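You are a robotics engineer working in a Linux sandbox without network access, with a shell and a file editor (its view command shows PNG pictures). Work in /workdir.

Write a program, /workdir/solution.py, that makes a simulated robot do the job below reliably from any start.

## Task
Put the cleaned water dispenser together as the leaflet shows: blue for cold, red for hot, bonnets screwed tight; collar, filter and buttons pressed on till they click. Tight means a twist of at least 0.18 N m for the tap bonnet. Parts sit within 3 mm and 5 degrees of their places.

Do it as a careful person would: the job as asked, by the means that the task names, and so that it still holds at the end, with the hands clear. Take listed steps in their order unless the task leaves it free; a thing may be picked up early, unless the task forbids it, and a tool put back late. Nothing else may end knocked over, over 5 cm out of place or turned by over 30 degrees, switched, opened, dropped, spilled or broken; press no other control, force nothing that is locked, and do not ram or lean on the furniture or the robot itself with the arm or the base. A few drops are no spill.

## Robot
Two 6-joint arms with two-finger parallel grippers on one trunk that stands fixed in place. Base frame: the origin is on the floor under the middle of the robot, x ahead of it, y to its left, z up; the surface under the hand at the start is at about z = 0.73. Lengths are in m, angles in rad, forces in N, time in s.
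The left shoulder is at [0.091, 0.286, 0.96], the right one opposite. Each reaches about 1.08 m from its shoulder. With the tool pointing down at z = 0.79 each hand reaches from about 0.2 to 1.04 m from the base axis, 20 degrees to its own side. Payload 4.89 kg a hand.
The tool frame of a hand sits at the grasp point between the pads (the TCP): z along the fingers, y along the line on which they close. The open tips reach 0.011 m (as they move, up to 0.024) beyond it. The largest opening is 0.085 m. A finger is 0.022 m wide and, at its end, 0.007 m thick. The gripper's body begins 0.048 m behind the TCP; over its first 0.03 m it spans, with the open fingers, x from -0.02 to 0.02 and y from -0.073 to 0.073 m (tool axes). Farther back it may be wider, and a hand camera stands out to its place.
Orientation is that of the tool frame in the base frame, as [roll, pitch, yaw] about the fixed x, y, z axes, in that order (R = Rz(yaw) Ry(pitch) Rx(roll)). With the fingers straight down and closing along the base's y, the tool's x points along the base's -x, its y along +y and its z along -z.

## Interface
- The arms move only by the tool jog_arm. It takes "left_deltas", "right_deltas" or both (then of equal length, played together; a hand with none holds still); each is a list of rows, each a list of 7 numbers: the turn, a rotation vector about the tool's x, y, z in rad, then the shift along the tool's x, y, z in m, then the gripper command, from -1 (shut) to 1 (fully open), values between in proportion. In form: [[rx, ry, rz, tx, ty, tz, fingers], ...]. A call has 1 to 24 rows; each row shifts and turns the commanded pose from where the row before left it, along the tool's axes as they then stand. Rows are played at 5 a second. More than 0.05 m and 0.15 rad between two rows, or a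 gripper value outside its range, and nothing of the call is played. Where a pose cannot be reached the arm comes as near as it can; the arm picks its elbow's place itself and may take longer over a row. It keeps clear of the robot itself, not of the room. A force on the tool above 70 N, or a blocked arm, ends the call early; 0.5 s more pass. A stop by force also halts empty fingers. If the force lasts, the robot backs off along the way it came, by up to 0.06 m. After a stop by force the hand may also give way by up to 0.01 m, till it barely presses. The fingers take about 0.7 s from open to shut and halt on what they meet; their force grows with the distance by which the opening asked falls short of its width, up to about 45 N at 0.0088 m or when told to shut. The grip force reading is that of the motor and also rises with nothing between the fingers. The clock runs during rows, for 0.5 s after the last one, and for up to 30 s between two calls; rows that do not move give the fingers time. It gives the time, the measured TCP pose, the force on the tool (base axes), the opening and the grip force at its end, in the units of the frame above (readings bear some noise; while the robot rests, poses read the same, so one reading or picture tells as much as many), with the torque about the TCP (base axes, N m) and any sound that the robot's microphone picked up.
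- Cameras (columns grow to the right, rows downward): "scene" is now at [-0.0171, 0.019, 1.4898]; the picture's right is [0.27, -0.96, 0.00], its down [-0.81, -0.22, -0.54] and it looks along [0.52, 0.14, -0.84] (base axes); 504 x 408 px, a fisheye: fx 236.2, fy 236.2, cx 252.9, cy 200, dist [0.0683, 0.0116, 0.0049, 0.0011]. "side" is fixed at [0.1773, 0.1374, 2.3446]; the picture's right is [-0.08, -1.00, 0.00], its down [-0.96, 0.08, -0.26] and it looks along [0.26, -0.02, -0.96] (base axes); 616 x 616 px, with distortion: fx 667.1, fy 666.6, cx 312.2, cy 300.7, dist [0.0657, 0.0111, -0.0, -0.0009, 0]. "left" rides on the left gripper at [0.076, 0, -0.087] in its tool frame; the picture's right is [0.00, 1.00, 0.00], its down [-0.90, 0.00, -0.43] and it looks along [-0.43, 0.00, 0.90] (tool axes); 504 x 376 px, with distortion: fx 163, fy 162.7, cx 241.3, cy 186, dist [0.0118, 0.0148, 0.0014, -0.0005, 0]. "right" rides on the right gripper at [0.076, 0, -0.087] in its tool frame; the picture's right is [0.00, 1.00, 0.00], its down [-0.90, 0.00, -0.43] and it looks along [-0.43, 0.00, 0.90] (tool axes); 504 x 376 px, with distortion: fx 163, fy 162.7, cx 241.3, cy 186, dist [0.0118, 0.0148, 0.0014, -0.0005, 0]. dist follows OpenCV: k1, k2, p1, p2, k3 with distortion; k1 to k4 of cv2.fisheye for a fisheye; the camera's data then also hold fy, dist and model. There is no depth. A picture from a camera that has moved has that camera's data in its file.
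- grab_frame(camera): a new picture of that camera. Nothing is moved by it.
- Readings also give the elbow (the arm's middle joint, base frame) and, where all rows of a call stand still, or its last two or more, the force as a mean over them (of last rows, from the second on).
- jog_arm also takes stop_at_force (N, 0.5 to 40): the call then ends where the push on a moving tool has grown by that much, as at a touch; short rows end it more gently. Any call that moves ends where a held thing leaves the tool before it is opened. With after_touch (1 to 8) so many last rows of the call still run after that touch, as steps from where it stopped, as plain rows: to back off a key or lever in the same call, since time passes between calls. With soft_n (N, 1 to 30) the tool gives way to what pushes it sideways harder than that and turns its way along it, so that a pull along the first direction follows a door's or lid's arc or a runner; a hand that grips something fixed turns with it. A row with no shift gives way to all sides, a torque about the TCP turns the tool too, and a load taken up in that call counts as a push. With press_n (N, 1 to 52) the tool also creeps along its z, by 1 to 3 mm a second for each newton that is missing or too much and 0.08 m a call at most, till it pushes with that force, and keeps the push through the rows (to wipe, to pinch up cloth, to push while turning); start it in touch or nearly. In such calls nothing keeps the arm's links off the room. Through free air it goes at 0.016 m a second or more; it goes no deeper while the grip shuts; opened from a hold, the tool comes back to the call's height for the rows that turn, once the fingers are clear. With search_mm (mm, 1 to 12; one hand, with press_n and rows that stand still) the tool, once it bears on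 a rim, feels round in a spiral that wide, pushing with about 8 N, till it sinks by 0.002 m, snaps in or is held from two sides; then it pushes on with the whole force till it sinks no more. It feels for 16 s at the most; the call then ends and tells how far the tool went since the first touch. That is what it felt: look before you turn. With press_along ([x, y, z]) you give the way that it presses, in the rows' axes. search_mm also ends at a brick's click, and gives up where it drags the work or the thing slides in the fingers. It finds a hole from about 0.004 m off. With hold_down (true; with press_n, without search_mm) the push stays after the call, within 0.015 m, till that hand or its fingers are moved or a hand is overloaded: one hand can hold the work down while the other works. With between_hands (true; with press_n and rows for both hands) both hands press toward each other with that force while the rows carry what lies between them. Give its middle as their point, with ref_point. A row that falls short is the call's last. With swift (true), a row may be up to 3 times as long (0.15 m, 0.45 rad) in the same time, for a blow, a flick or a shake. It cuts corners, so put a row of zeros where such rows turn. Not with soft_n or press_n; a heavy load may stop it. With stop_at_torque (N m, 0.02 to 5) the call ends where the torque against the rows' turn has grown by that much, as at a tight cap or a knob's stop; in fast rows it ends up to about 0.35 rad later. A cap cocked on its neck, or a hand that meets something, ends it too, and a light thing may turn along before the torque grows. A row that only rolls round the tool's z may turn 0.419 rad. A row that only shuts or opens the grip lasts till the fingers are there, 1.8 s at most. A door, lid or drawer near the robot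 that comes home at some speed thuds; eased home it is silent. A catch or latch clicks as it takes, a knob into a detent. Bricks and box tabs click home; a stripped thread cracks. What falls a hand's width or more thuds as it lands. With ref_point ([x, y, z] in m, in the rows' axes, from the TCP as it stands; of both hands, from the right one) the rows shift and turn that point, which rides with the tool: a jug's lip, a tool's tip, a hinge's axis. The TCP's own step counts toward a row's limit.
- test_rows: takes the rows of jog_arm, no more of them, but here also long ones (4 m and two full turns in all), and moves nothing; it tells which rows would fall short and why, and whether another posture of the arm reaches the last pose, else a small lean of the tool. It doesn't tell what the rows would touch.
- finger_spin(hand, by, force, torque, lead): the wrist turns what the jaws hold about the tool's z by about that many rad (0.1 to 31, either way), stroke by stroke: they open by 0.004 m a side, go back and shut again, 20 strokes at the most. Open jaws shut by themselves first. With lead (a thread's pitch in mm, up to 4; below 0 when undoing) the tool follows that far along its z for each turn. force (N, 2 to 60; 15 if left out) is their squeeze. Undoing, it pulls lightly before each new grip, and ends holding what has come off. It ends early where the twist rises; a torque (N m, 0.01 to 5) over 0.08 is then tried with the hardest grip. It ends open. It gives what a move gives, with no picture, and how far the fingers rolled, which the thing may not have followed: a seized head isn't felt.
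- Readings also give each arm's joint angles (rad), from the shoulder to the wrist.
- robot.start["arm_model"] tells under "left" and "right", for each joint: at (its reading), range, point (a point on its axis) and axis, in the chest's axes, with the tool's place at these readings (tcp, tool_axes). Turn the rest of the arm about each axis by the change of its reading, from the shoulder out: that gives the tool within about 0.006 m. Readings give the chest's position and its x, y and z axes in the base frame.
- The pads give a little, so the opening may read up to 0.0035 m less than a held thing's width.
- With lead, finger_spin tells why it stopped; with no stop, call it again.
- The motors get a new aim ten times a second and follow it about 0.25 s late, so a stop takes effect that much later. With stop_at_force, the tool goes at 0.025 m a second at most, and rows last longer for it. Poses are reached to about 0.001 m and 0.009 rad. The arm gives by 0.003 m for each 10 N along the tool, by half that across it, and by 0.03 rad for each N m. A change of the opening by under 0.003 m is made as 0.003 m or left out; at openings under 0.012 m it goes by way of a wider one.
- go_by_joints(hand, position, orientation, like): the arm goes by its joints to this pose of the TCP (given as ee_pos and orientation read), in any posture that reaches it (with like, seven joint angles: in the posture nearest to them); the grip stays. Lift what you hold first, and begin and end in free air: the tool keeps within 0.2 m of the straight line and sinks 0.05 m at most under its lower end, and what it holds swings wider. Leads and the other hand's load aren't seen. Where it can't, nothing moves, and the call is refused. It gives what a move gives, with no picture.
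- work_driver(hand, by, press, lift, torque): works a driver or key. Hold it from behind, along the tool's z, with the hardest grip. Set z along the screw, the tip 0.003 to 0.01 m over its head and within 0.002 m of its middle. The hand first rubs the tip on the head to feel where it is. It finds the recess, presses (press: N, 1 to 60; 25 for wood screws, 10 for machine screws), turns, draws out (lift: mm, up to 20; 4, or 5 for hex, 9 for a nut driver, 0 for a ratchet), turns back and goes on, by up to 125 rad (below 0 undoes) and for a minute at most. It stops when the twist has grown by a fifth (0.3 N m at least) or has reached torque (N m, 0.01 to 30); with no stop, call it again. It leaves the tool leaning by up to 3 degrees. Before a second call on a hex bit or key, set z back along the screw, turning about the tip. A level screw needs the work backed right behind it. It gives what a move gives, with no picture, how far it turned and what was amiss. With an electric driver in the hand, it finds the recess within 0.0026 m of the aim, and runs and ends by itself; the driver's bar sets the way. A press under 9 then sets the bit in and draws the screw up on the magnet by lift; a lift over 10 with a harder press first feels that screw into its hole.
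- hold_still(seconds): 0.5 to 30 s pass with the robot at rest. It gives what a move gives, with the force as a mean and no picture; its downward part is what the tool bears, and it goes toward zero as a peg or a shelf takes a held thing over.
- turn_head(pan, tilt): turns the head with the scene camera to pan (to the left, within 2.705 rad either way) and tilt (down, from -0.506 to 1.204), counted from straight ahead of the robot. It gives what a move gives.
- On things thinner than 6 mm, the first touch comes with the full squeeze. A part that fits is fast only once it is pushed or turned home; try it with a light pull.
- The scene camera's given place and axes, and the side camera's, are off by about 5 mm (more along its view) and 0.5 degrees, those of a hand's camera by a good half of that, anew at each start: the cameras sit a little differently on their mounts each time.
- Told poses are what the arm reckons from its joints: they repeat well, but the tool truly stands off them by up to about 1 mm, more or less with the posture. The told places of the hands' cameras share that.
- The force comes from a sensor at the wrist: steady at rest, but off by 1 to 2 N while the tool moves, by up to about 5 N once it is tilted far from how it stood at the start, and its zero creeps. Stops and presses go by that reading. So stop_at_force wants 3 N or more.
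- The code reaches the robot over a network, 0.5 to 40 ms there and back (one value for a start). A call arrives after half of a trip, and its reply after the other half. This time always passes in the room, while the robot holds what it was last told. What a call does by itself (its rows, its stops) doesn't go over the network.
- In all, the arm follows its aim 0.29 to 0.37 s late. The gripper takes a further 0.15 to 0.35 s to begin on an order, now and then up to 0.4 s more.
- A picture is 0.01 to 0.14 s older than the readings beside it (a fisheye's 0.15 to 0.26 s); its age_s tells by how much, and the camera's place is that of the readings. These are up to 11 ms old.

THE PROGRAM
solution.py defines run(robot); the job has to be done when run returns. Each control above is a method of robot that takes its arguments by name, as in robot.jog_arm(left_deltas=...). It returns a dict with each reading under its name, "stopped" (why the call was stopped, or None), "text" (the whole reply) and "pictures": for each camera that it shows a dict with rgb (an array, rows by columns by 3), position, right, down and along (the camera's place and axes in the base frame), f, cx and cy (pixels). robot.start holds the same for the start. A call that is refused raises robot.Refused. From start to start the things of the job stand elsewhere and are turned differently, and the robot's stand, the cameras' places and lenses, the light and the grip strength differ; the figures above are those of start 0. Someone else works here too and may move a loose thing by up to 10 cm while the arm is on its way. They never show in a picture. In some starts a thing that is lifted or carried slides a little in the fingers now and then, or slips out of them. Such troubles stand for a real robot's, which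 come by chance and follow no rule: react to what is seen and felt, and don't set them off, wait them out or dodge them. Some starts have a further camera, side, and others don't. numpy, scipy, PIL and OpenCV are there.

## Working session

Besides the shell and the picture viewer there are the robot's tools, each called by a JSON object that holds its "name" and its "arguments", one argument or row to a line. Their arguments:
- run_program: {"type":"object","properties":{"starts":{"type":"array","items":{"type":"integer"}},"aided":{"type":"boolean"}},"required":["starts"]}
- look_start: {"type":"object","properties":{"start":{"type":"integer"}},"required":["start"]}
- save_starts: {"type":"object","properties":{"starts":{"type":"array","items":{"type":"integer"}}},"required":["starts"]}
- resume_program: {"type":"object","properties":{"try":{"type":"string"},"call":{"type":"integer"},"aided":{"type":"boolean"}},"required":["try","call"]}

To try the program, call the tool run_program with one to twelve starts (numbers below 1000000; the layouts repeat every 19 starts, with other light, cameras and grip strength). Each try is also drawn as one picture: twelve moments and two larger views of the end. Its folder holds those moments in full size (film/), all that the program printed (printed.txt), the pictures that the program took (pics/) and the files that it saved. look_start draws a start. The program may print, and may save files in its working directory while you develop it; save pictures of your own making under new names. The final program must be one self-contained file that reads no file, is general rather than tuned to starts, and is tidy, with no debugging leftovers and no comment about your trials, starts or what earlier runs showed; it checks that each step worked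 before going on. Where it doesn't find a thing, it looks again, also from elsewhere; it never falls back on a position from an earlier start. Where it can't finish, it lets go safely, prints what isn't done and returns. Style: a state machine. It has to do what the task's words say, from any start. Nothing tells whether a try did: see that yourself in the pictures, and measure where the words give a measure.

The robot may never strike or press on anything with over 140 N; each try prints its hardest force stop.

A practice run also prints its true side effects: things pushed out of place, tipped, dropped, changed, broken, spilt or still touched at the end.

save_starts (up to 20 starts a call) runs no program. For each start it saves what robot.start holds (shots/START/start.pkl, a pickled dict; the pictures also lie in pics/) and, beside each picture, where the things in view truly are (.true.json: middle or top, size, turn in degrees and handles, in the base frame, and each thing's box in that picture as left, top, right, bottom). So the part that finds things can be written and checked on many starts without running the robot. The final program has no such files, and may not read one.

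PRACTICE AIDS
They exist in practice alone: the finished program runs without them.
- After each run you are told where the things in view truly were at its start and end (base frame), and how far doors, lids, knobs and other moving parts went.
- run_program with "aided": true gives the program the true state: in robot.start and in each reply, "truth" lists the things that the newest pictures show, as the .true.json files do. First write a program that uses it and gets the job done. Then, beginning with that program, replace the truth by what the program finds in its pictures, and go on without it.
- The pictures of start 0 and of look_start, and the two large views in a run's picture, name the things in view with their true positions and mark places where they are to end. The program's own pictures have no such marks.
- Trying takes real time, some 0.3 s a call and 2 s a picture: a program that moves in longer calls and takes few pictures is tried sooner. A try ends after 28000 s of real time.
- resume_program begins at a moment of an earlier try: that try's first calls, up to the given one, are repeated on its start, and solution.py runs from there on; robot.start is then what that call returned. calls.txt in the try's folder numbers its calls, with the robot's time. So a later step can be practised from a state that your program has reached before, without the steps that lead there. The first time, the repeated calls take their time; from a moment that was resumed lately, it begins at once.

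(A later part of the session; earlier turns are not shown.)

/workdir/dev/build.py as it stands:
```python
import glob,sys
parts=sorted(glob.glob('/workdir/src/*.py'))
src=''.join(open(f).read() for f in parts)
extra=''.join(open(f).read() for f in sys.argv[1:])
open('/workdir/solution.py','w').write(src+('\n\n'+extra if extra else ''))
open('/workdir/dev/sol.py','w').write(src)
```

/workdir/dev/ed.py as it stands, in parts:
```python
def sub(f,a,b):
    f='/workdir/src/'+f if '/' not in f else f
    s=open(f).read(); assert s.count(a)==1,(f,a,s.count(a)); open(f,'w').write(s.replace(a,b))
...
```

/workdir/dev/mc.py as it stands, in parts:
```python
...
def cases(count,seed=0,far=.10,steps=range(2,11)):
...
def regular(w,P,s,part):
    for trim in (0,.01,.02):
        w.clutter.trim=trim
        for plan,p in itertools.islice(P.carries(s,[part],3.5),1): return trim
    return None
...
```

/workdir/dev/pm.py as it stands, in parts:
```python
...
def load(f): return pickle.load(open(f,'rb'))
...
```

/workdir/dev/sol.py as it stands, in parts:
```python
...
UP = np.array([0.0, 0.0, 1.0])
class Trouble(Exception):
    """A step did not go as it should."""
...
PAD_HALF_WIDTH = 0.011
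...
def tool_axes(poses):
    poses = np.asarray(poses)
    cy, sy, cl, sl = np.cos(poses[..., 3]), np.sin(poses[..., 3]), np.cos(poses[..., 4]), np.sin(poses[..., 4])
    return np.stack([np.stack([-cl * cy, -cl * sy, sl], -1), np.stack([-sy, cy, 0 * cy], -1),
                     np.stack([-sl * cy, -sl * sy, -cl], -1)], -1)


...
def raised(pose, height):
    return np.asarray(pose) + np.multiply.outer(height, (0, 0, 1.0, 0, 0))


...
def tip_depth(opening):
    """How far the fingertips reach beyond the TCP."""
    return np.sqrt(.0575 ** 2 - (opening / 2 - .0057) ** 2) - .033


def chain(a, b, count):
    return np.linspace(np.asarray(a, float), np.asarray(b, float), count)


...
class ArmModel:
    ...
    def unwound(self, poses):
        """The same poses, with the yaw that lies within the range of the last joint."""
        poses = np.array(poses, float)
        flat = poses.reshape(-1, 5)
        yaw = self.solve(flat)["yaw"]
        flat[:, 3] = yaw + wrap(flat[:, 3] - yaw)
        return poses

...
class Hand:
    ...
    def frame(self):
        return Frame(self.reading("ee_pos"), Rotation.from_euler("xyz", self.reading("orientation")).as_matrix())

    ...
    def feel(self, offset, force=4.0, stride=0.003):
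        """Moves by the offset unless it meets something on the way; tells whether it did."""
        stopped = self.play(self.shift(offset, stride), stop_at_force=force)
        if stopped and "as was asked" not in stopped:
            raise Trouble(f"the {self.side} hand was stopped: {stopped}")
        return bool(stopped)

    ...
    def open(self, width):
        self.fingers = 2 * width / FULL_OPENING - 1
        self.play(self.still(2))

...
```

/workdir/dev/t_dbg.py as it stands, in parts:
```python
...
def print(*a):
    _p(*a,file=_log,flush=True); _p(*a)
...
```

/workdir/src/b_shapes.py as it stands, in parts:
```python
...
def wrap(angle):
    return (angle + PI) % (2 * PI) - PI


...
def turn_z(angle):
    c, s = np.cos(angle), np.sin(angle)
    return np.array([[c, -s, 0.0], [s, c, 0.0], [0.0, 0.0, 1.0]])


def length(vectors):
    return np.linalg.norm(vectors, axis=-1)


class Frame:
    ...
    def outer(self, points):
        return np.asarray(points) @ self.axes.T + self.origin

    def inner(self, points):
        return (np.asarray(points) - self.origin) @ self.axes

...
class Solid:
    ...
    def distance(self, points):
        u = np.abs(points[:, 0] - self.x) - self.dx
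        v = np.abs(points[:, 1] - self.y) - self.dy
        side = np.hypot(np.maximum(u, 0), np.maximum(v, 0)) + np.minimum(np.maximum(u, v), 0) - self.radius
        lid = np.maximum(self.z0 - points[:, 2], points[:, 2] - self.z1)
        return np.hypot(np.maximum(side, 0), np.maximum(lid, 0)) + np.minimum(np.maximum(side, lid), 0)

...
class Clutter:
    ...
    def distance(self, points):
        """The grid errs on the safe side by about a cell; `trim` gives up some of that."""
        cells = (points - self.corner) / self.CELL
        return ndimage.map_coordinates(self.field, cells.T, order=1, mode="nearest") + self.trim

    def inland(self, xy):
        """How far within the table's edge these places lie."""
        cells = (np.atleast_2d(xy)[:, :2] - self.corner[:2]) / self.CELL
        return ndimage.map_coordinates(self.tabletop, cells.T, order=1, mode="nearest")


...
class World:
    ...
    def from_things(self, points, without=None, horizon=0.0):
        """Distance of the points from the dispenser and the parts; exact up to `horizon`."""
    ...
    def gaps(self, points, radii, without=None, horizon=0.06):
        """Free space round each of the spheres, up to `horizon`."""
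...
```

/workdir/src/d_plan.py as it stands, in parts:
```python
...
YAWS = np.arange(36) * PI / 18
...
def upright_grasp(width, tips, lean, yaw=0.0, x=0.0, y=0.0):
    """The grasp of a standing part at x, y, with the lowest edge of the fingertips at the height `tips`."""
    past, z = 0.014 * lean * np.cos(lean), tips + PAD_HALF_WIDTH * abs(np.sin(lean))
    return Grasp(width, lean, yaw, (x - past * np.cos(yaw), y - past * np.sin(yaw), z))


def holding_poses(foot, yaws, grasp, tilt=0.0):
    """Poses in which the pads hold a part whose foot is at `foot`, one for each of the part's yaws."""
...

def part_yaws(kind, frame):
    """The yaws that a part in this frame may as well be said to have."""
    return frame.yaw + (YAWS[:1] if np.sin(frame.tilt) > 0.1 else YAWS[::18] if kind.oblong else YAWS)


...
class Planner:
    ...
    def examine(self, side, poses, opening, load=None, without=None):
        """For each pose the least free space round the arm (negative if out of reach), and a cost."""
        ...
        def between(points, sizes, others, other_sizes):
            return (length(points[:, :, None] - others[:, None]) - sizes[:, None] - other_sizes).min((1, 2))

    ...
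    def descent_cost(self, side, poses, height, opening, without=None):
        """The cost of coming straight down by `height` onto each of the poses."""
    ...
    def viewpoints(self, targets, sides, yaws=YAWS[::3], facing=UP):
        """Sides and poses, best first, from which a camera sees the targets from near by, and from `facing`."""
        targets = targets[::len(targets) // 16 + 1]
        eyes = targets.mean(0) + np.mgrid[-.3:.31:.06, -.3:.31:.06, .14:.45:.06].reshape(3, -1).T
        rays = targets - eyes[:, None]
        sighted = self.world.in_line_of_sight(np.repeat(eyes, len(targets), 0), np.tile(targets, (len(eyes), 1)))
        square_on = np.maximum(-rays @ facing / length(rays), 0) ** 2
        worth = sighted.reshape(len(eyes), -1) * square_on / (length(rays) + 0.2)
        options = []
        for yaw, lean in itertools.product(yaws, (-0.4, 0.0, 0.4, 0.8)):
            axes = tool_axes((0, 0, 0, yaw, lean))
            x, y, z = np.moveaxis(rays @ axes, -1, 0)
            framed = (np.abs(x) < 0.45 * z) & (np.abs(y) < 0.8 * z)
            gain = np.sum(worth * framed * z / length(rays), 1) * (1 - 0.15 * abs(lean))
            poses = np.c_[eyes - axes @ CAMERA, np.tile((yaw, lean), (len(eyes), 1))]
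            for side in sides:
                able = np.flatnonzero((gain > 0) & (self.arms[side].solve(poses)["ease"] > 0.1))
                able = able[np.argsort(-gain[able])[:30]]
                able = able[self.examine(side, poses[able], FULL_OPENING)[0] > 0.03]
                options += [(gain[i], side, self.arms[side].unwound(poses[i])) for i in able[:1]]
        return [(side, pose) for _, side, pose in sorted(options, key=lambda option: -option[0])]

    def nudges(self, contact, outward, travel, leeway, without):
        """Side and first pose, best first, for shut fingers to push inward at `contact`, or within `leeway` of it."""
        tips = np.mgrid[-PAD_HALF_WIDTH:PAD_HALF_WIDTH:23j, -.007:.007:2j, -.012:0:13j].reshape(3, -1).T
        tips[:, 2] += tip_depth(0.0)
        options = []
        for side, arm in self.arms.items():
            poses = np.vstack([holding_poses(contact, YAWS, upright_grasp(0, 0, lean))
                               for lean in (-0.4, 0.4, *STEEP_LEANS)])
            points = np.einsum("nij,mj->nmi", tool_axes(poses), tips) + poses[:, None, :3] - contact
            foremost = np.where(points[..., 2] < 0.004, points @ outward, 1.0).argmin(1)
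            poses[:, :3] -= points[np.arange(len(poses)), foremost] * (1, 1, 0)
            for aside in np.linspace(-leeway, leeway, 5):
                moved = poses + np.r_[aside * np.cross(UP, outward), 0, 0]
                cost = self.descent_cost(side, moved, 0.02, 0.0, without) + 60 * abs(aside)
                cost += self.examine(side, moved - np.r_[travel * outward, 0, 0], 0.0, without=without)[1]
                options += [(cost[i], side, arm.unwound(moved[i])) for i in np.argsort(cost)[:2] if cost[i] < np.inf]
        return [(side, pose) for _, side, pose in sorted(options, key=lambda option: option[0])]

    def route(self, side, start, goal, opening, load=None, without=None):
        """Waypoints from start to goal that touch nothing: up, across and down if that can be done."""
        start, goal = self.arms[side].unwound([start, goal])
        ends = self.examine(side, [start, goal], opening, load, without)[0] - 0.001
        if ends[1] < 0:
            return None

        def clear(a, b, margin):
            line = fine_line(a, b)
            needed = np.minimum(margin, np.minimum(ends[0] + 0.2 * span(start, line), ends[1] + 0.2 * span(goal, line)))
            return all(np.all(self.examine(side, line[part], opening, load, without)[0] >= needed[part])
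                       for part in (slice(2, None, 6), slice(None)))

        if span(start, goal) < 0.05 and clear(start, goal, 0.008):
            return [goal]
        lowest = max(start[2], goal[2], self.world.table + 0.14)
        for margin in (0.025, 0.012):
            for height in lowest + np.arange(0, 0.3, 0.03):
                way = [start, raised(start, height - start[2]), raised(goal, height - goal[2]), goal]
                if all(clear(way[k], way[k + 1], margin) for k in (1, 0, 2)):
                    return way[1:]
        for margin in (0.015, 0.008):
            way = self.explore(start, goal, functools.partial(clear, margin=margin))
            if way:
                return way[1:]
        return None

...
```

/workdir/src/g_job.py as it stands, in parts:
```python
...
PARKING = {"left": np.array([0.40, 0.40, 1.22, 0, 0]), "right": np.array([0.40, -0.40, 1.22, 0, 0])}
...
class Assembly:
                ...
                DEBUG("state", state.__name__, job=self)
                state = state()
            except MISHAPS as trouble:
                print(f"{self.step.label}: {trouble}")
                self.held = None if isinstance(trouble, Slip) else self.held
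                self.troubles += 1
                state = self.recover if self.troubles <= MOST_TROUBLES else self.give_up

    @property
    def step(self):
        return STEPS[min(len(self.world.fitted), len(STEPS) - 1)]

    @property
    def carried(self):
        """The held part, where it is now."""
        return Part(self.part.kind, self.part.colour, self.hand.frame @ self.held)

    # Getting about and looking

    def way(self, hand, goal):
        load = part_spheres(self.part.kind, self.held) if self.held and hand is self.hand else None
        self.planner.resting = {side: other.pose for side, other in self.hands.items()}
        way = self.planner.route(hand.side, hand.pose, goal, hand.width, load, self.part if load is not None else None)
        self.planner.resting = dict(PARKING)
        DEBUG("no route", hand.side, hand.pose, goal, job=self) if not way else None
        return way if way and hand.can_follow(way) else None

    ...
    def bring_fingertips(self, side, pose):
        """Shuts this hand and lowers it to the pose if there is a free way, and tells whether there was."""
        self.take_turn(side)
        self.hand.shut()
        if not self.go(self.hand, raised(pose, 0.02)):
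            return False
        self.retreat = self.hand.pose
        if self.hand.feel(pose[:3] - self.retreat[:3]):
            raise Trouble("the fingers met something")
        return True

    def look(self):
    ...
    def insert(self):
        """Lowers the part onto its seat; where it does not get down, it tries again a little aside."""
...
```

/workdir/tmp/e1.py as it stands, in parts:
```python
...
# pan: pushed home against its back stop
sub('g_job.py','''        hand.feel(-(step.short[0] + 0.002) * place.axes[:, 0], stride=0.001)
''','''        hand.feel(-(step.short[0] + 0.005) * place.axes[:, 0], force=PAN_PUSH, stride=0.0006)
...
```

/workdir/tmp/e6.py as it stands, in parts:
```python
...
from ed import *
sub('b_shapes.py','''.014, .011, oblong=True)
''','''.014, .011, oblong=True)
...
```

```bash
cd /workdir && cat > tmp/e2.py <<'E'
import sys; sys.path.insert(0,'dev')
from ed import *
sub('g_job.py','''        if self.hand.feel(pose[:3] - self.retreat[:3]):
            raise Trouble("the fingers met something")
        return True
''','''        self.hand.feel(pose[:3] - self.retreat[:3])
        return True
''')
sub('d_plan.py','''        tips = np.mgrid[-PAD_HALF_WIDTH:PAD_HALF_WIDTH:23j, -.007:.007:2j, -.012:0:13j].reshape(3, -1).T
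        tips[:, 2] += tip_depth(0.0)
        options = []
''','''        options = []
''')
sub('d_plan.py','''            points = np.einsum("nij,mj->nmi", tool_axes(poses), tips) + poses[:, None, :3] - contact
''','''            points = shut_fingertips(poses) - contact
''')
sub('d_plan.py','''def part_yaws(kind, frame):
''','''def shut_fingertips(poses):
    """For each of the poses, points on the backs of the shut fingertips."""
    tips = np.mgrid[-PAD_HALF_WIDTH:PAD_HALF_WIDTH:23j, -.007:.007:2j, -.012:0:13j].reshape(3, -1).T
    return np.einsum("nij,mj->nmi", tool_axes(poses), tips + tip_depth(0.0) * UP) + poses[:, None, :3]


def part_yaws(kind, frame):
''')
sub('d_plan.py','''    def route(self, side, start''','''    def ways_out(self, part):
        """Straight shifts, best first, that take the part to where it has more room and brush nothing on the way."""
        world, steps, ways = self.world, np.arange(0, 0.3, 0.01), []
        body = np.maximum(part.corners[::4], (-1, -1, part.ground + 0.005))
        for yaw in world.dispenser.yaw + YAWS[::3]:
            shifts = np.outer(steps, turn_z(yaw)[:, 0])
            room = world.gaps((body + shifts[:, None] + 0.05 * UP * 0).reshape(-1, 3), np.zeros(len(body) * len(steps)), part)
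        return ways

    def route(self, side, start''')
between('d_plan.py','    def ways_out(self','    def route(self, side, start','''    def ways_out(self, part):
        """Straight shifts, best first, that take the part to where it has more room and brush nothing on the way."""
        world, steps, ways = self.world, np.arange(0, 0.3, 0.01), []
        body = np.maximum(part.corners[::4], (-1, -1, part.ground + 0.005))
        for yaw in world.dispenser.yaw + YAWS[::3]:
            shifts = np.outer(steps, turn_z(yaw)[:, 0])
            points = (body + shifts[:, None]).reshape(-1, 3)
            room = np.minimum(world.from_things(points, part, 0.06), world.clutter.distance(points))
            room = np.minimum(room.reshape(len(steps), -1).min(1), 0.06)
            able = (room > min(room[0], 0.004) - 0.002) & (world.clutter.inland(part.middle + shifts) > 0.04)
            gain = (room - room[0] - 0.1 * steps) * np.logical_and.accumulate(able)
            ways += [(gain.max(), shifts[gain.argmax()])] * (gain.max() > 0.005)
        return [shift for _, shift in sorted(ways, key=lambda way: -way[0])]

    def shoves(self, part):
        """Side, first pose and shift, best first, for shut fingers to push the part out into the open."""
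        middle = np.r_[part.middle[:2], part.ground + 0.002]
        for shift in self.ways_out(part):
            ahead, options = shift / length(shift), []
            lead = 0.018 - np.min((part.corners - middle) @ ahead)
            poses = np.vstack([holding_poses(middle + aside * np.cross(UP, ahead), self.world.dispenser.yaw + YAWS[::3],
                                             upright_grasp(0, 0, lean))
                               for lean in (0, -0.5, 0.5, -0.8, 0.8, 1.1) for aside in np.linspace(-.015, .015, 11)])
            tips = shut_fingertips(poses)[:, None, ::7] + np.linspace(-1, 1, 7)[:, None, None] * lead * ahead
            catch = -np.min([solid.distance(part.frame.inner(tips.reshape(-1, 3))) for solid in part.kind.solids], 0)
            catch = catch.reshape(len(poses), -1).max(1)
            poses, catch = poses[catch > 0.002] - np.r_[lead * ahead, 0, 0], catch[catch > 0.002]
            for side, arm in self.arms.items():
                cost = self.descent_cost(side, poses, 0.02, 0.0) - 1000 * np.minimum(catch, 0.005)
                for moved in chain(shift + lead * ahead, np.zeros(3), int(length(shift) / 0.02) + 3):
                    able = np.isfinite(cost)
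                    cost[able] += 0.2 * self.examine(side, poses[able] + np.r_[moved, 0, 0], 0.0, without=part)[1]
                options += [(cost[i], side, arm.unwound(poses[i])) for i in np.argsort(cost)[:2] if cost[i] < np.inf]
            for _, side, pose in sorted(options, key=lambda option: option[0]):
                yield side, pose, shift + lead * ahead

''')
sub('b_shapes.py','''    @property
    def has_heading(self):''','''    @property
    def corners(self):
        return self.frame.outer(np.vstack([solid.corners for solid in self.kind.solids]))

    @property
    def ground(self):
        """The height of what the part rests on."""
        return self.corners[:, 2].min()

    @property
    def has_heading(self):''')
E
python tmp/e2.py; sed -i 's/\] \* (gain.max() > 0.005)/] if gain.max() > 0.005 else []/' src/d_plan.py; python dev/build.py; cat > dev/mc2.py <<'E'
from mc import *
seed=int(sys.argv[1]); R=pickle.load(open(f'/workdir/tmp/mc{seed}.pk','rb')); ok=n=0
for (i,lay,w,P,s,part,gap),r in zip(cases(len(R),seed),R):
    if r[2]: continue
    t=time.time(); got=None
    for trim in (0,.01,.02):
        w.clutter.trim=trim
        got=next(P.shoves(part),None)
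        if got: break
    txt=f"{i} lay {lay} {s.label} tilt {round(np.degrees(part.frame.tilt))} gap {round(gap*1e3)} at {(w.dispenser.inner(part.middle)[:2]*1e3).round()} {time.time()-t:.0f}s"
    n+=1
    if got:
        side,pose,shift=got; sh=P.ways_out(part); a=shift/length(shift); S=[x for x in sh if x@a/length(x)>.99][0]
        way=P.route(side,PARKING[side],raised(pose,.02),0.0)
        part.frame.origin+=S; after=regular(w,P,s,part); ok+=after is not None and bool(way)
        print(txt,'trim',trim,side,'shift',(S@w.dispenser.axes*1e3).round()[:2],'yaw/lean',np.degrees([wrap(pose[3]-w.dispenser.yaw),pose[4]]).round(),'route',bool(way),'then',after,flush=True)
    else: print(txt,'NO SHOVE; ways',[(x@w.dispenser.axes*1e3).round()[:2] for x in P.ways_out(part)],flush=True)
print(ok,'of',n)
E
cd dev; export OMP_NUM_THREADS=1 OPENBLAS_NUM_THREADS=1; (timeout 550 python mc2.py 1 > ../tmp/mc1.txt 2>&1 &) ; timeout 550 python mc2.py 0 > ../tmp/mc0.txt 2>&1; cat ../tmp/mc0.txt ../tmp/mc1.txt
```

```text
1 lay 1 hot button tilt 90 gap 3 at [ -72. -111.] 1s trim 0 left shift [-50.   0.] yaw/lean [-60.  46.] route True then None
2 lay 2 cold valve tilt 97 gap 2 at [-127.  -31.] 0s trim 0 right shift [-60. 104.] yaw/lean [-30. -29.] route True then 0
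4 lay 4 cold spring tilt 90 gap 2 at [146. -97.] 2s NO SHOVE; ways [array([-50., -87.]), array([-130.,  -75.]), array([80.,  0.]), array([ -0., -10.])]
9 lay 9 cold valve tilt 97 gap 42 at [-146.   25.] 0s trim 0 right shift [-20.   0.] yaw/lean [120.  63.] route True then 0
12 lay 12 cold valve tilt 97 gap 1 at [-112.  -47.] 4s NO SHOVE; ways [array([-61.,  35.]), array([-60., 104.]), array([-50.,  -0.]), array([ -0., 230.]), array([-35., -20.]), array([-25., -43.])]
26 lay 7 cold button tilt 90 gap 3 at [-22. 110.] 1s trim 0 right shift [-95.  55.] yaw/lean [90. 63.] route True then 0
32 lay 13 hot spring tilt 0 gap 0 at [ -3. 102.] 1s trim 0 left shift [-160.    0.] yaw/lean [-90. -29.] route True then 0
35 lay 16 filter tilt 90 gap 31 at [ 46. 140.] 1s trim 0 right shift [50. 87.] yaw/lean [120.  46.] route True then 0
36 lay 17 cold valve tilt 0 gap 0 at [-104.   58.] 1s trim 0 right shift [ -0. 110.] yaw/lean [150.  46.] route True then 0
43 lay 5 cold button tilt 90 gap 3 at [197.  27.] 4s NO SHOVE; ways [array([   0., -180.]), array([  0., 120.]), array([30.,  0.]), array([30., 52.]), array([ 30., -52.]), array([ 26., -15.]), array([26., 15.])]
44 lay 6 cold button tilt 90 gap 24 at [102. 121.] 0s trim 0 right shift [78. 45.] yaw/lean [120.  46.] route True then 0
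47 lay 9 cold valve tilt 97 gap 2 at [  88. -104.] 1s trim 0 left shift [120.   0.] yaw/lean [ 90. -29.] route True then 0
50 lay 12 hot button tilt 90 gap 2 at [   9. -111.] 1s trim 0 left shift [230.   0.] yaw/lean [ 90. -29.] route True then 0
51 lay 13 cold valve tilt 97 gap 41 at [237. 128.] 0s NO SHOVE; ways []
52 lay 14 hot spring tilt 90 gap 0 at [102.  94.] 5s NO SHOVE; ways [array([104.,  60.]), array([-130.,   75.]), array([-85., 147.]), array([120., 208.]), array([130.,  -0.]), array([ 0., 30.])]
58 lay 1 hot button tilt 90 gap 2 at [  42. -110.] 1s trim 0 left shift [ 87. -50.] yaw/lean [-90.  63.] route True then 0
62 lay 5 filter tilt 90 gap 1 at [101.  99.] 1s trim 0 left shift [120.   0.] yaw/lean [90. 46.] route True then 0
64 lay 7 filter tilt 90 gap 2 at [ 12. 114.] 1s trim 0 right shift [-104.   60.] yaw/lean [90. 63.] route True then 0
67 lay 10 hot valve tilt 97 gap 21 at [106. 122.] 0s trim 0 right shift [-69.  40.] yaw/lean [-60. -29.] route True then 0
72 lay 15 hot bonnet tilt 90 gap 22 at [-129. -105.] 3s NO SHOVE; ways [array([-69.,  40.]), array([-50.,  87.]), array([  75., -130.]), array([-220.,    0.]), array([ -0., 260.]), array([-9., -5.]), array([-5., -9.])]
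13 of 20
5 lay 5 cold spring tilt 0 gap 4 at [ -33. -106.] 1s trim 0 right shift [-100.    0.] yaw/lean [-60.  46.] route True then 0
8 lay 8 hot button tilt 90 gap 3 at [117. -97.] 1s trim 0 left shift [-130.  -75.] yaw/lean [-90.  63.] route True then 0
12 lay 12 cold button tilt 90 gap 2 at [ 83. 110.] 1s trim 0 right shift [-104.   60.] yaw/lean [-90. -29.] route True then 0
22 lay 3 cold spring tilt 90 gap 1 at [-106.  -88.] 3s trim 0.02 left shift [ -0. -80.] yaw/lean [-30. -29.] route True then 0
30 lay 11 hot spring tilt 90 gap 1 at [ -10. -104.] 2s trim 0 left shift [250.  -0.] yaw/lean [-90.  46.] route True then 0
43 lay 5 hot spring tilt 0 gap 1 at [-103.   15.] 1s trim 0 left shift [  0. 190.] yaw/lean [  0. -29.] route True then 0
45 lay 7 cold spring tilt 90 gap 3 at [139.  97.] 1s trim 0 right shift [-130.   75.] yaw/lean [-90. -29.] route True then 0
62 lay 5 cold valve tilt 97 gap 18 at [233. -26.] 0s NO SHOVE; ways []
70 lay 13 hot valve tilt 97 gap 2 at [171.  85.] 1s trim 0 left shift [-30.  52.] yaw/lean [-90. -29.] route True then 0
74 lay 17 hot valve tilt 97 gap 21 at [ -52. -129.] 0s trim 0 left shift [ 25. -43.] yaw/lean [-90.  46.] route True then 0
9 of 10
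```

```bash
cd /workdir; du -sh .; wc -l src/*.py; cat src/g_job.py
```

```text
824M	.
    32 src/a_head.py
   296 src/b_shapes.py
   143 src/c_arm.py
   415 src/d_plan.py
   124 src/e_motion.py
   186 src/f1_view.py
   392 src/f2_sight.py
   562 src/g_job.py
  2150 total


# ------------------------------------------------------------------------------------------------
# The job
# ------------------------------------------------------------------------------------------------

PARKING = {"left": np.array([0.40, 0.40, 1.22, 0, 0]), "right": np.array([0.40, -0.40, 1.22, 0, 0])}
TABLE = 0.73
LEAD = 0.0015 / (2 * PI)
TIGHT, FIRM = 0.33, 0.25  # the twist that a bonnet is given, and the least that it must show
MOST_TROUBLES = 8
MOST_CARRIES = 16
MOST_STROKES = 80
TRIMS = (0.0, 0.005, 0.01, 0.015, 0.02)
# Where a part is tried on its seat in turn: along the pads and across them.
TRIES = 0.001 * np.array([(0, 0), (-2.5, 0), (2.5, 0), (0, 2), (0, -2), (-4.5, 0), (4.5, 0)])
# The grille is laid on the pan's rim this far toward the hand, so that a push from that end makes it drop in.
GRILLE_SHORT = 0.004
# How far beyond its seat a pan or a grille is pushed in turn till it sits.
NUDGES = (0.003, 0.005, 0.007)
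# The pan may drag between its rails, so only this much force tells that it is at its back stop.
PAN_PUSH = 8
# Sums on a picture that shows too little can fail, which is handled like any other trouble.
MISHAPS = (Trouble, ValueError, IndexError, cv2.error)


def survey_poses(side, attempt):
    """Poses from which a hand's camera sees its half of the table; other ones for each attempt."""
    out = 1 if side == "left" else -1
    near, far, inner, outer = ((.36, .85, .13, .40), (.40, .82, .18, .34), (.43, .78, .11, .37))[attempt % 3]
    tour = ((near, outer, 0, -.15), (far - .25, outer, 0, 0), (far, outer, -2.6, 0),
            (far - .05, inner, -2.6, 0), (far - .25, inner, 0, 0), (near, inner, 0, -.15))
    return [np.array([x, out * y, TABLE + 0.39, out * yaw, lean]) for x, y, yaw, lean in tour]


class Assembly:
    """The state machine. A state is a method that does its work and returns the next state.

    survey -> calibrate -> search -> choose -> inspect -> grasp -> carry -> align -> insert
           -> rest, press or screw -> check -> advance -> choose ... -> finish
    The pan goes align -> lodge -> check. Pan and grille go nudge -> check till they sit.
    A part that must change hands, or be stood up, goes carry -> set_down -> choose.
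    Any trouble leads to recover, and from there to survey, or at last to give_up.
    A part that has been left at its seat goes choose -> resume -> press, screw or check.
    """

    def __init__(self, robot):
        self.link = Link(robot)
        self.hands = {side: Hand(self.link, side) for side in PARKING}
        self.world = World(TABLE, Clutter(TABLE))
        self.planner = Planner(self.world, {side: hand.model for side, hand in self.hands.items()}, PARKING)
        self.sight = Sight(self.world)
        self.hand, self.views, self.calibrated = self.hands["left"], [], False
        self.part = self.plan = self.route = self.held = self.retreat = None
        self.troubles = self.carries = self.nudged = self.turned = self.quiet = 0
        self.bound_for_seat, self.near_end = False, 1

    def run(self):
        state = self.survey
        while state:
            try:
                DEBUG("state", state.__name__, job=self)
                state = state()
            except MISHAPS as trouble:
                print(f"{self.step.label}: {trouble}")
                self.held = None if isinstance(trouble, Slip) else self.held
                self.troubles += 1
                state = self.recover if self.troubles <= MOST_TROUBLES else self.give_up

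    @property
    def step(self):
        return STEPS[min(len(self.world.fitted), len(STEPS) - 1)]

    @property
    def carried(self):
        """The held part, where it is now."""
        return Part(self.part.kind, self.part.colour, self.hand.frame @ self.held)

    # Getting about and looking

    def way(self, hand, goal):
        load = part_spheres(self.part.kind, self.held) if self.held and hand is self.hand else None
        self.planner.resting = {side: other.pose for side, other in self.hands.items()}
        way = self.planner.route(hand.side, hand.pose, goal, hand.width, load, self.part if load is not None else None)
        self.planner.resting = dict(PARKING)
        DEBUG("no route", hand.side, hand.pose, goal, job=self) if not way else None
        return way if way and hand.can_follow(way) else None

    def go(self, hand, goal):
        """Takes the hand to the goal if there is a free way, and tells whether there was."""
        way = self.way(hand, goal)
        if way:
            self.retreat = None
            hand.move(way)
        return bool(way)

    def travel(self, hand, goal):
        if not self.go(hand, goal):
            raise Trouble(f"no free way for the {hand.side} hand")

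    def take_turn(self, side):
        """Parks the other hand, so that this one has room."""
        for hand in self.hands.values():
            if hand.side != side and span(hand.pose, PARKING[hand.side]) > 0.02:
                self.hand = hand
                self.travel(hand, PARKING[hand.side])
        self.hand = self.hands.get(side, self.hand)

    def bring_fingertips(self, side, pose):
        """Shuts this hand and lowers it to the pose if there is a free way, and tells whether there was."""
        self.take_turn(side)
        self.hand.shut()
        if not self.go(self.hand, raised(pose, 0.02)):
            return False
        self.retreat = self.hand.pose
        self.hand.feel(pose[:3] - self.retreat[:3])
        return True

    def look(self):
        hand = self.hand
        return View(hand.picture(), hand.frame, hand.width, self.sight.mounts[hand.side], self.sight.woods[hand.side])

    def look_from(self, viewpoints):
        """A list with the view from the first of the viewpoints that can be reached."""
        for side, pose in viewpoints[:5]:
            self.take_turn(side)
            if self.go(self.hand, pose):
                return [self.look()]
        return []

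    # States that find out how things stand

    def survey(self):
        sight = self.sight
        self.views = [view for side in sorted(self.hands, key=lambda side: side != self.hand.side)
                      for pose in survey_poses(side, self.troubles) for view in self.look_from([(side, pose)])]
        if not self.calibrated:
            sight.find_wood(self.views)
        if not (self.calibrated and sight.follow_dispenser(self.views)):
            sight.find_dispenser(self.views)
            if not (sight.follow_dispenser if self.calibrated else sight.calibrate)(self.views):
                raise Trouble("the dispenser is not in sight")
        sight.find_clutter(self.views)
        return self.search if self.calibrated else self.calibrate

    def calibrate(self):
        """Each camera looks at the dispenser from three sides, which tells how it sits on its hand."""
        marks = self.world.dispenser.outer([(TAP_X, y, TAP_TOP + .005) for y in (COLD_Y, HOT_Y)]
                                           + [(x, y, BODY.z1 + .005) for x in (-.07, .09) for y in (-.09, .09)])
        for side in sorted(self.hands, key=lambda side: side != self.hand.side):
            for yaw in (-2.0, 0.0, 2.0):
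                self.views += self.look_from(self.planner.viewpoints(marks, [side], yaw + np.array([-0.4, 0, 0.4])))
        self.calibrated = self.sight.calibrate(self.views)
        if not self.calibrated:
            raise Trouble("the pictures of the dispenser do not agree")
        return self.search

    def search(self):
        """Looks into what the dispenser has hidden, and finds the parts; if one is missing, it looks all round it."""
        world, sight = self.world, self.sight
        for _ in range(3):
            hidden = sight.unseen(self.views)
            if len(hidden) >= 4:
                self.views += self.look_from(self.planner.viewpoints(hidden, self.hands))
        world.loose = []
        sight.find_parts(self.views)
        if world.missing():
            strip = np.mgrid[.12:.21:.04, -.12:.13:.06, .01:.02].reshape(3, -1).T
            for quarter in range(4):
                points = world.dispenser.outer(strip @ turn_z(quarter * PI / 2))
                self.views += self.look_from(self.planner.viewpoints(points, self.hands))
            sight.find_parts(self.views)
        sight.find_clutter(self.views)
        return self.choose

    # States that take a part and carry it

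    def choose(self):
        if len(self.world.fitted) == len(STEPS):
            return self.finish
        step = self.step
        parts = [part for part in self.world.loose if part.kind is step.kind and part.colour == step.colour]
        if self.bound_for_seat and (step.kind, step.colour) in self.world.missing():
            return self.resume
        if not parts:
            raise Trouble("the part is not in sight")
        self.bound_for_seat = False
        self.carries += 1
        if self.carries > MOST_CARRIES:
            return self.give_up
        ways = (functools.partial(self.planner.carries, step, leeway=1.5 + 2 * self.carries), self.planner.clearings)
        for carries, self.world.clutter.trim in itertools.product(ways, TRIMS):
            for self.plan, self.part in itertools.islice(carries(parts), 20):
                plan, hover = self.plan, raised(self.plan.pick, HOVER)
                load = part_spheres(self.part.kind, tool_frame(plan.pick).inverse() @ self.part.frame)
                self.route = self.planner.route(plan.side, hover, self.destination(), plan.grasp.width, load, self.part)
                if self.route:
                    self.take_turn(plan.side)
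                    if self.hand.width > taking_width(plan.grasp) + 0.01:
                        self.hand.open(taking_width(plan.grasp))
                    if self.go(self.hand, hover):
                        return self.inspect
        raise Trouble("no way to take the part")

    def destination(self):
        return raised(self.plan.place, ARRIVAL + (0 if self.plan.spot else standoff(self.step)))

    def inspect(self):
        """Looks at the part from above: it must still be where, and the way up, that the plan has it."""
        part, pick = self.part, self.plan.pick
        self.hand.open(taking_width(self.plan.grasp))
        planned, view = part.frame, self.look()
        if not self.sight.follow(view, part, doubt=True):
            raise Trouble("the part is no longer where it was")
        if any(self.sight.gone(view, other) for other in self.world.loose):
            raise Trouble("another part has been moved")
        self.sight.find_foot(view, part)
        moved = part.frame @ planned.inverse()
        if moved.tilt > 0.1 or span(pick, following(pick, moved)) > 0.015:
            return self.choose
        self.plan = self.plan._replace(pick=following(pick, moved))
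        return self.grasp

    def grasp(self):
        """Looks at the part again from close by, shuts the fingers on it and lifts it."""
        hand, part, pick = self.hand, self.part, self.plan.pick
        self.retreat = hand.pose
        hand.move([raised(pick, 0.02)], 0.012)
        hand.settle(raised(pick, 0.008))
        planned = part.frame
        if not self.sight.follow(self.look(), part) or length(part.frame.origin - planned.origin) > 0.008:
            raise Trouble("the part is no longer where it was")
        pick = following(pick, part.frame @ planned.inverse())
        if hand.feel(pick[:3] - hand.pose[:3]):
            raise Trouble("the fingers met something")
        hand.shut()
        self.check_grip()
        self.held = hand.frame.inverse() @ part.frame
        self.held.origin[1] = (tool_frame(pick).inverse() @ part.frame).origin[1]
        DEBUG("held", job=self)
        hand.rise(HOVER)
        return self.carry

    def check_grip(self):
        width = self.hand.width
        if abs(width - self.plan.grasp.width) > 0.002:
            raise (Slip if width < 0.001 else Trouble)(f"the fingers are {width * 1000:.1f} mm apart")

    def carry(self):
        self.retreat, self.bound_for_seat = None, not self.plan.spot
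        self.quiet, self.nudged, self.turned = len(self.link.sounds), 0, 0.0
        if self.hand.can_follow(self.route):
            self.hand.move(self.route)
        else:
            self.travel(self.hand, self.destination())
        return self.set_down if self.plan.spot else self.align

    def set_down(self):
        hand, part, spot = self.hand, self.part, self.plan.spot
        hand.feel((spot.origin[2] - 0.003 - self.carried.frame.origin[2]) * UP)
        part.frame = part.kind.resting(*self.carried.middle[:2], self.world.table,
                                       self.carried.frame.yaw if part.kind.oblong else spot.yaw, spot.tilt)
        hand.open(leaving_width(self.plan.grasp) + 0.006)
        self.held = None
        if spot.tilt:
            hand.play(hand.shift(-0.04 * hand.frame.axes[:, 2]))
        hand.rise(HOVER)
        return self.choose

    # States that fit the part

    def let_go(self, height):
        self.hand.open(leaving_width(self.plan.grasp))
        self.held, self.part.frame = None, self.world.seat(self.step)
        self.hand.rise(height)

    def align(self):
        step, hand = self.step, self.hand
        self.retreat = hand.pose
        if not (step.kind.oblong or self.sight.follow_dispenser([self.look()], self.carried)):
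            raise Trouble("the dispenser is no longer where it was")
        place = self.world.release(step)
        self.near_end = np.sign(place.inner(hand.frame.origin)[1])
        place.origin += place.axes[:, 1] * self.near_end * GRILLE_SHORT * (step.kind is GRILLE)
        pose = self.plan.place.copy()
        pose[3] += wrap(2 * (place.yaw - (tool_frame(pose) @ self.held).yaw)) / 2 * step.kind.oblong
        pose[:3] = place.origin + standoff(step) * UP - tool_axes(pose) @ self.held.origin
        hand.settle(pose)
        self.check_grip()
        DEBUG("aligned", job=self)
        return self.lodge if step.kind is PAN else self.insert

    def height_left(self):
        return self.carried.frame.origin[2] - self.world.release(self.step).origin[2]

    def lower(self):
        """Lowers the held part till it meets something, and tells whether it is down.

        If it seems to meet something above the highest rim, it must stick out further than when it was taken.
        """
        step = self.step
        beyond = 0.0 if step.kind in (SPRING, GRILLE) else 0.008 if step.fastening == "press" else 0.002
        self.hand.feel(-(self.height_left() + beyond) * UP, stride=0.002)
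        DEBUG("down", round(self.height_left() * 1e3, 1), self.hand.reading("force"))
        if self.carried.frame.origin[2] > self.world.table + step.meet + 0.002 and not step.kind.oblong:
            raise Trouble("it has slid in the fingers")
        return self.height_left() < 0.002

    def feel_round(self):
        """Searches for the way down from each rim that the part meets, and tells whether it gets down.

        The baffle is not pressed on the tank's rim, which would tip it in the fingers.
        """
        for _ in range(3):
            height = self.height_left()
            if self.step.kind is BAFFLE and height > 0.025:
                break
            self.hand.press(8, search_mm=3)
            DEBUG("search", self.link.reply["stopped"])
            if self.lower():
                return True
            if self.height_left() > height - 0.002:
                break
        return False

    def insert(self):
        """Lowers the part onto its seat; where it does not get down, it tries again a little aside."""
        hand, above = self.hand, self.hand.pose
        for aside in TRIES:
            if aside.any():
                DEBUG("aside", aside * 1e3)
                hand.rise(above[2] + 0.007 - hand.pose[2])
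                hand.settle(above + np.r_[turn_z(above[3]) @ (*aside, 0), 0, 0])
            down = self.lower() or self.feel_round()
            self.check_grip()
            if down and self.step.kind is BAFFLE and self.sight.seated(self.look(), self.step) is False:
                raise Trouble("it hangs askew in the tank")
            if down:
                return getattr(self, self.step.fastening)
        raise Trouble(f"it stops {self.height_left() * 1000:.0f} mm too high")

    def rest(self):
        self.let_go(0.02 if self.step.kind.oblong else standoff(self.step))
        DEBUG("peek") if self.step.kind is GRILLE else None
        return self.nudge if self.step.kind is GRILLE else self.check

    def press(self):
        hand, step = self.hand, self.step
        self.let_go(0.0)
        if not self.snapped():
            touch = pressing_pose(self.world.release(step).origin + step.kind.height * UP, *hand.pose[3:])
            hand.rise(touch[2] + 0.012 - hand.pose[2])
            hand.shut()
            hand.settle(raised(touch, 0.005), 0.0006)
            hand.feel(-0.009 * UP, stride=0.002)
            for force in (15, 25, 35, 44, 52):
                hand.press(force)
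                if self.snapped():
                    DEBUG("snap at", force)
                    break
            else:
                raise Trouble("it does not click")
        hand.rise(0.03)
        return self.check

    def snapped(self):
        return any("snap" in sound or "click" in sound for sound in self.link.sounds[self.quiet:])

    def screw(self):
        """Turns the bonnet down stroke by stroke, and goes on in small steps once it resists.

        A finger that brushes the dispenser feels like twist too. So the bonnet counts as tight only if it is
        firm at the end of one stroke, and again at the very beginning of the next.
        """
        hand, grasp = self.hand, self.plan.grasp
        axis, start = self.carried.frame.origin, hand.pose[3]
        self.held, self.part.frame = None, self.world.seat(self.step)
        stroke = self.planner.stroke_room(hand.side, self.step, start, grasp, self.part, LEAST_GAP / 2)[0] * YAWS[1]
        resists, firm, idle = False, False, self.twist(axis)
        for _ in range(min(MOST_STROKES, int(10 * PI / stroke)) if stroke else 0):
            angles = np.linspace(0, stroke, int(stroke / (0.07 if resists else 0.1)) + 2)[1:]
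            poses = raised(holding_poses(axis, start - angles, grasp), -LEAD * angles)
            rows, first_push, stopped = hand.rows([tool_frame(pose) for pose in poses]), hand.reading("force"), None
            if resists:
                for row in rows:
                    hand.play([row] + hand.still(1))
                    if self.twist(axis) - idle > (FIRM if firm else TIGHT):
                        break
            elif self.turned < PI:
                stopped = hand.press(4, rows + hand.still(1), stop_at_torque=0.15)
            else:
                stopped = hand.play(rows + hand.still(1), stop_at_torque=0.15)
            twist, push, end = self.twist(axis) - idle, hand.reading("force"), hand.pose[3]
            self.turned += start - end
            hand.open(leaving_width(grasp))
            DEBUG("stroke", np.r_[(first_push - hand.reading("force"))[:2], (push - hand.reading("force"))[:2]], "twist", round(twist, 2), "by", round(start - end, 2), "to", round(self.turned, 1), "dz", round((hand.pose - poses[0])[2] * 1e3, 1), "open", round(self.twist(axis) - idle, 2), "fine" if resists else "")
            if firm and twist > FIRM and start - end < 0.4:
                if self.turned < 4 * PI:
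                    raise Trouble("the bonnet jams before it is down")
                hand.rise(0.04)
                return self.check
            resists, firm = stopped or twist > 0.1, twist > FIRM
            axis[:2] += 0.00008 * ((first_push + push) / 2 - hand.reading("force"))[:2]
            axis[2] = self.world.release(self.step).origin[2]
            hand.move(list(holding_poses(axis, np.linspace(end, start, 6), grasp)))
            idle = self.twist(axis)
            hand.shut()
        raise Trouble("the bonnet does not get tight")

    def twist(self, axis):
        """The torque on the tool about the upright line through `axis`."""
        hand = self.hand
        return (hand.reading("wrist_torque") + np.cross(hand.frame.origin - axis, hand.reading("force")))[2]

    def lodge(self):
        """The pan has a millimetre of room between its rails, so its near end dips in first and feels for the rail."""
        hand, step, place = self.hand, self.step, self.world.release(self.step)
        outward = place.axes[:, 1] * self.near_end
        end = hand.frame.inner(self.carried.frame.origin + 0.075 * outward + 0.006 * UP)
        hand.move([leaned(hand.pose, PAN_DIP, hand.frame.outer(end)) - np.r_[0.007 * outward, 0, 0]], 0.004)
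        hand.feel((self.world.table + step.meet - hand.frame.outer(end)[2]) * UP, stride=0.002)
        DEBUG("dipped", self.world.dispenser.inner(hand.frame.outer(end)) * 1e3, hand.reading("force"))
        if not hand.feel(0.02 * outward, stride=0.001):
            raise Trouble("it does not find the rail")
        DEBUG("rail", self.world.dispenser.inner(hand.frame.outer(end)) * 1e3, hand.reading("force"))
        hand.move([leaned(hand.pose, -PAN_DIP, hand.frame.outer(end)) - np.r_[0.0007 * outward, 0, 0]], 0.003)
        hand.feel((0.001 - self.height_left()) * UP, force=8, stride=0.002)
        DEBUG("down", round(self.height_left() * 1e3, 1), self.world.dispenser.inner(hand.frame.outer(end)) * 1e3, hand.reading("force"))
        if self.height_left() > 0.007:
            raise Trouble("it does not go down between the rails")
        hand.feel(-(step.short[0] + 0.005) * place.axes[:, 0], force=PAN_PUSH, stride=0.0006)
        DEBUG("slid", self.world.dispenser.inner(self.carried.frame.origin) * 1e3, hand.reading("force"))
        self.let_go(0.03)
        return self.check

    def push(self, way, beyond, trims=TRIMS, force=4):
        """Pushes pan or grille toward its seat with shut fingers, just above the rim behind which it has to drop."""
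        step, seat, plate = self.step, self.world.seat(self.step), self.step.kind.solids[0]
        lead = 0.008 + GRILLE_SHORT * (way[1] == self.near_end)
        outward, travel = seat.axes @ way, np.dot(way, step.short) + lead + beyond
        edge, breadth = np.array([plate.dx, plate.dy])[::1 if way[0] else -1] + plate.radius
        contact = seat.outer((step.short[0], 0, step.meet + 0.003 - step.seat[2]) + (edge + lead) * np.array(way))
        for self.world.clutter.trim in trims:
            for side, pose in self.planner.nudges(contact, outward, travel, 0.3 * breadth, self.part)[:4]:
                if self.bring_fingertips(side, pose):
                    self.hand.feel(-travel * outward, force, stride=0.001)
                    DEBUG("nudged", way, beyond, side, bool(self.link.reply["stopped"]), np.degrees(pose[3:]), self.world.clutter.trim, round((self.hand.pose - pose)[:3] @ -outward * 1e3 - (travel - beyond) * 1e3, 1))
                    self.hand.move([pose, self.retreat], 0.01)
                    DEBUG("peek")
                    return
        self.world.clutter.trim = 0.0

    def nudge(self):
        """Pushes the part lengthwise, so that it drops in at the back, then to the middle, and then from the front."""
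        beyond = NUDGES[self.nudged]
        self.nudged += 1
        self.push((0, self.near_end, 0), beyond)
        self.push((0, -self.near_end, 0), beyond - NUDGES[0], TRIMS[:2])
        if self.step.kind is PAN:
            self.push((1, 0, 0), NUDGES[-1], force=PAN_PUSH)
        else:
            self.push((1, 0, 0), beyond + 0.001)
        return self.check

    def seen_on_seat(self):
        """Goes to look whether the part is on its seat, and from elsewhere if need be."""
        step, seat = self.step, self.world.seat(self.step)
        facing = seat.axes @ ((0.5, 0, 0.87) if step.kind.oblong else UP)
        viewpoints = self.planner.viewpoints(seat.outer(step.kind.solids[0 if step.kind.oblong else -1].corners[32:]),
                                             self.hands, facing=facing)
        for first in (0, 3):
            for view in self.look_from(viewpoints[first:]):
                self.sight.follow_dispenser([view])
                if self.sight.seated(view, step, slack=0.0025 * (self.nudged > 0)):
                    return True
        return False

    def check(self):
        """The next step begins only when the part has been seen on its seat."""
        step = self.step
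        DEBUG("done", job=self)
        under_hand = step.kind in (BAFFLE, COLLAR, FILTER, VALVE, SPRING)
        if under_hand and self.sight.seated(self.look(), step) or self.seen_on_seat():
            return self.advance
        if step.kind.oblong and self.nudged < len(NUDGES):
            return self.nudge
        raise Trouble("it is not seen on its seat")

    def advance(self):
        self.world.loose.remove(self.part)
        self.world.fitted.append(self.step)
        self.troubles, self.carries, self.bound_for_seat = 0, 0, False
        return self.choose

    def finish(self):
        self.take_turn(None)
        print("The dispenser is put together.")

    # States after trouble

    def recover(self):
        """Gets clear, puts back on the table what is still in the hand, and looks at everything afresh."""
        hand = self.hand
        if not self.held and hand.fingers == -1 and hand.width > 0.001:
            hand.open(min(hand.width + 0.012, FULL_OPENING))
        retreat, self.retreat = self.retreat, None
        if retreat is not None:
            hand.feel((retreat[2] - hand.pose[2]) / 2 * UP, force=8)
            hand.move([retreat], 0.01)
        if self.held:
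            tilt = round(np.degrees(self.part.frame.tilt))
            for self.plan in self.planner.moves(self.part, [self.plan[:4]], tilt):
                if self.go(hand, self.destination()):
                    self.set_down()
                    break
        if self.held or not self.go(hand, PARKING[hand.side]):
            hand.feel(-0.01 * hand.frame.axes[:, 2], force=8)
            raise Trouble(f"the {hand.side} hand is hemmed in")
        self.take_turn(hand.side)
        for hand in self.hands.values():
            hand.open(FULL_OPENING)
        return self.survey

    def resume(self):
        """The part was on its way to its seat and is not on the table, so the step goes on at the seat."""
        step, plan = self.step, self.plan
        self.part = Part(step.kind, step.colour, self.world.seat(step))
        self.world.loose.append(self.part)
        self.nudged = min(self.nudged, 1)
        if step.fastening == "rest":
            return self.check
        if not self.seen_on_seat():
            raise Trouble("the part is neither on the table nor on its seat")
        self.part.frame = self.world.release(step)
        self.take_turn(plan.side)
        self.hand.open(leaving_width(plan.grasp))
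        place = holding_poses(self.part.frame.origin, plan.place[3] - plan.grasp.yaw, plan.grasp)
        self.travel(self.hand, raised(place, standoff(step)))
        self.retreat = self.hand.pose
        if self.hand.feel(-standoff(step) * UP):
            raise Trouble("the fingers met something")
        self.hand.shut()
        self.check_grip()
        self.held = self.hand.frame.inverse() @ self.part.frame
        return getattr(self, step.fastening)

    def give_up(self):
        """Gets clear. What cannot be put back on the table is lowered till it rests on something, and let go."""
        with contextlib.suppress(*MISHAPS):
            self.recover()
        try:
            if self.held:
                self.hand.feel((self.world.table - self.carried.frame.origin[2]) * UP)
                self.let_go(0.0)
            self.take_turn(None)
        except MISHAPS as trouble:
            print(trouble)
        print("Not done:", ", ".join(step.label for step in STEPS[len(self.world.fitted):]))


def run(robot):
    Assembly(robot).run()
```

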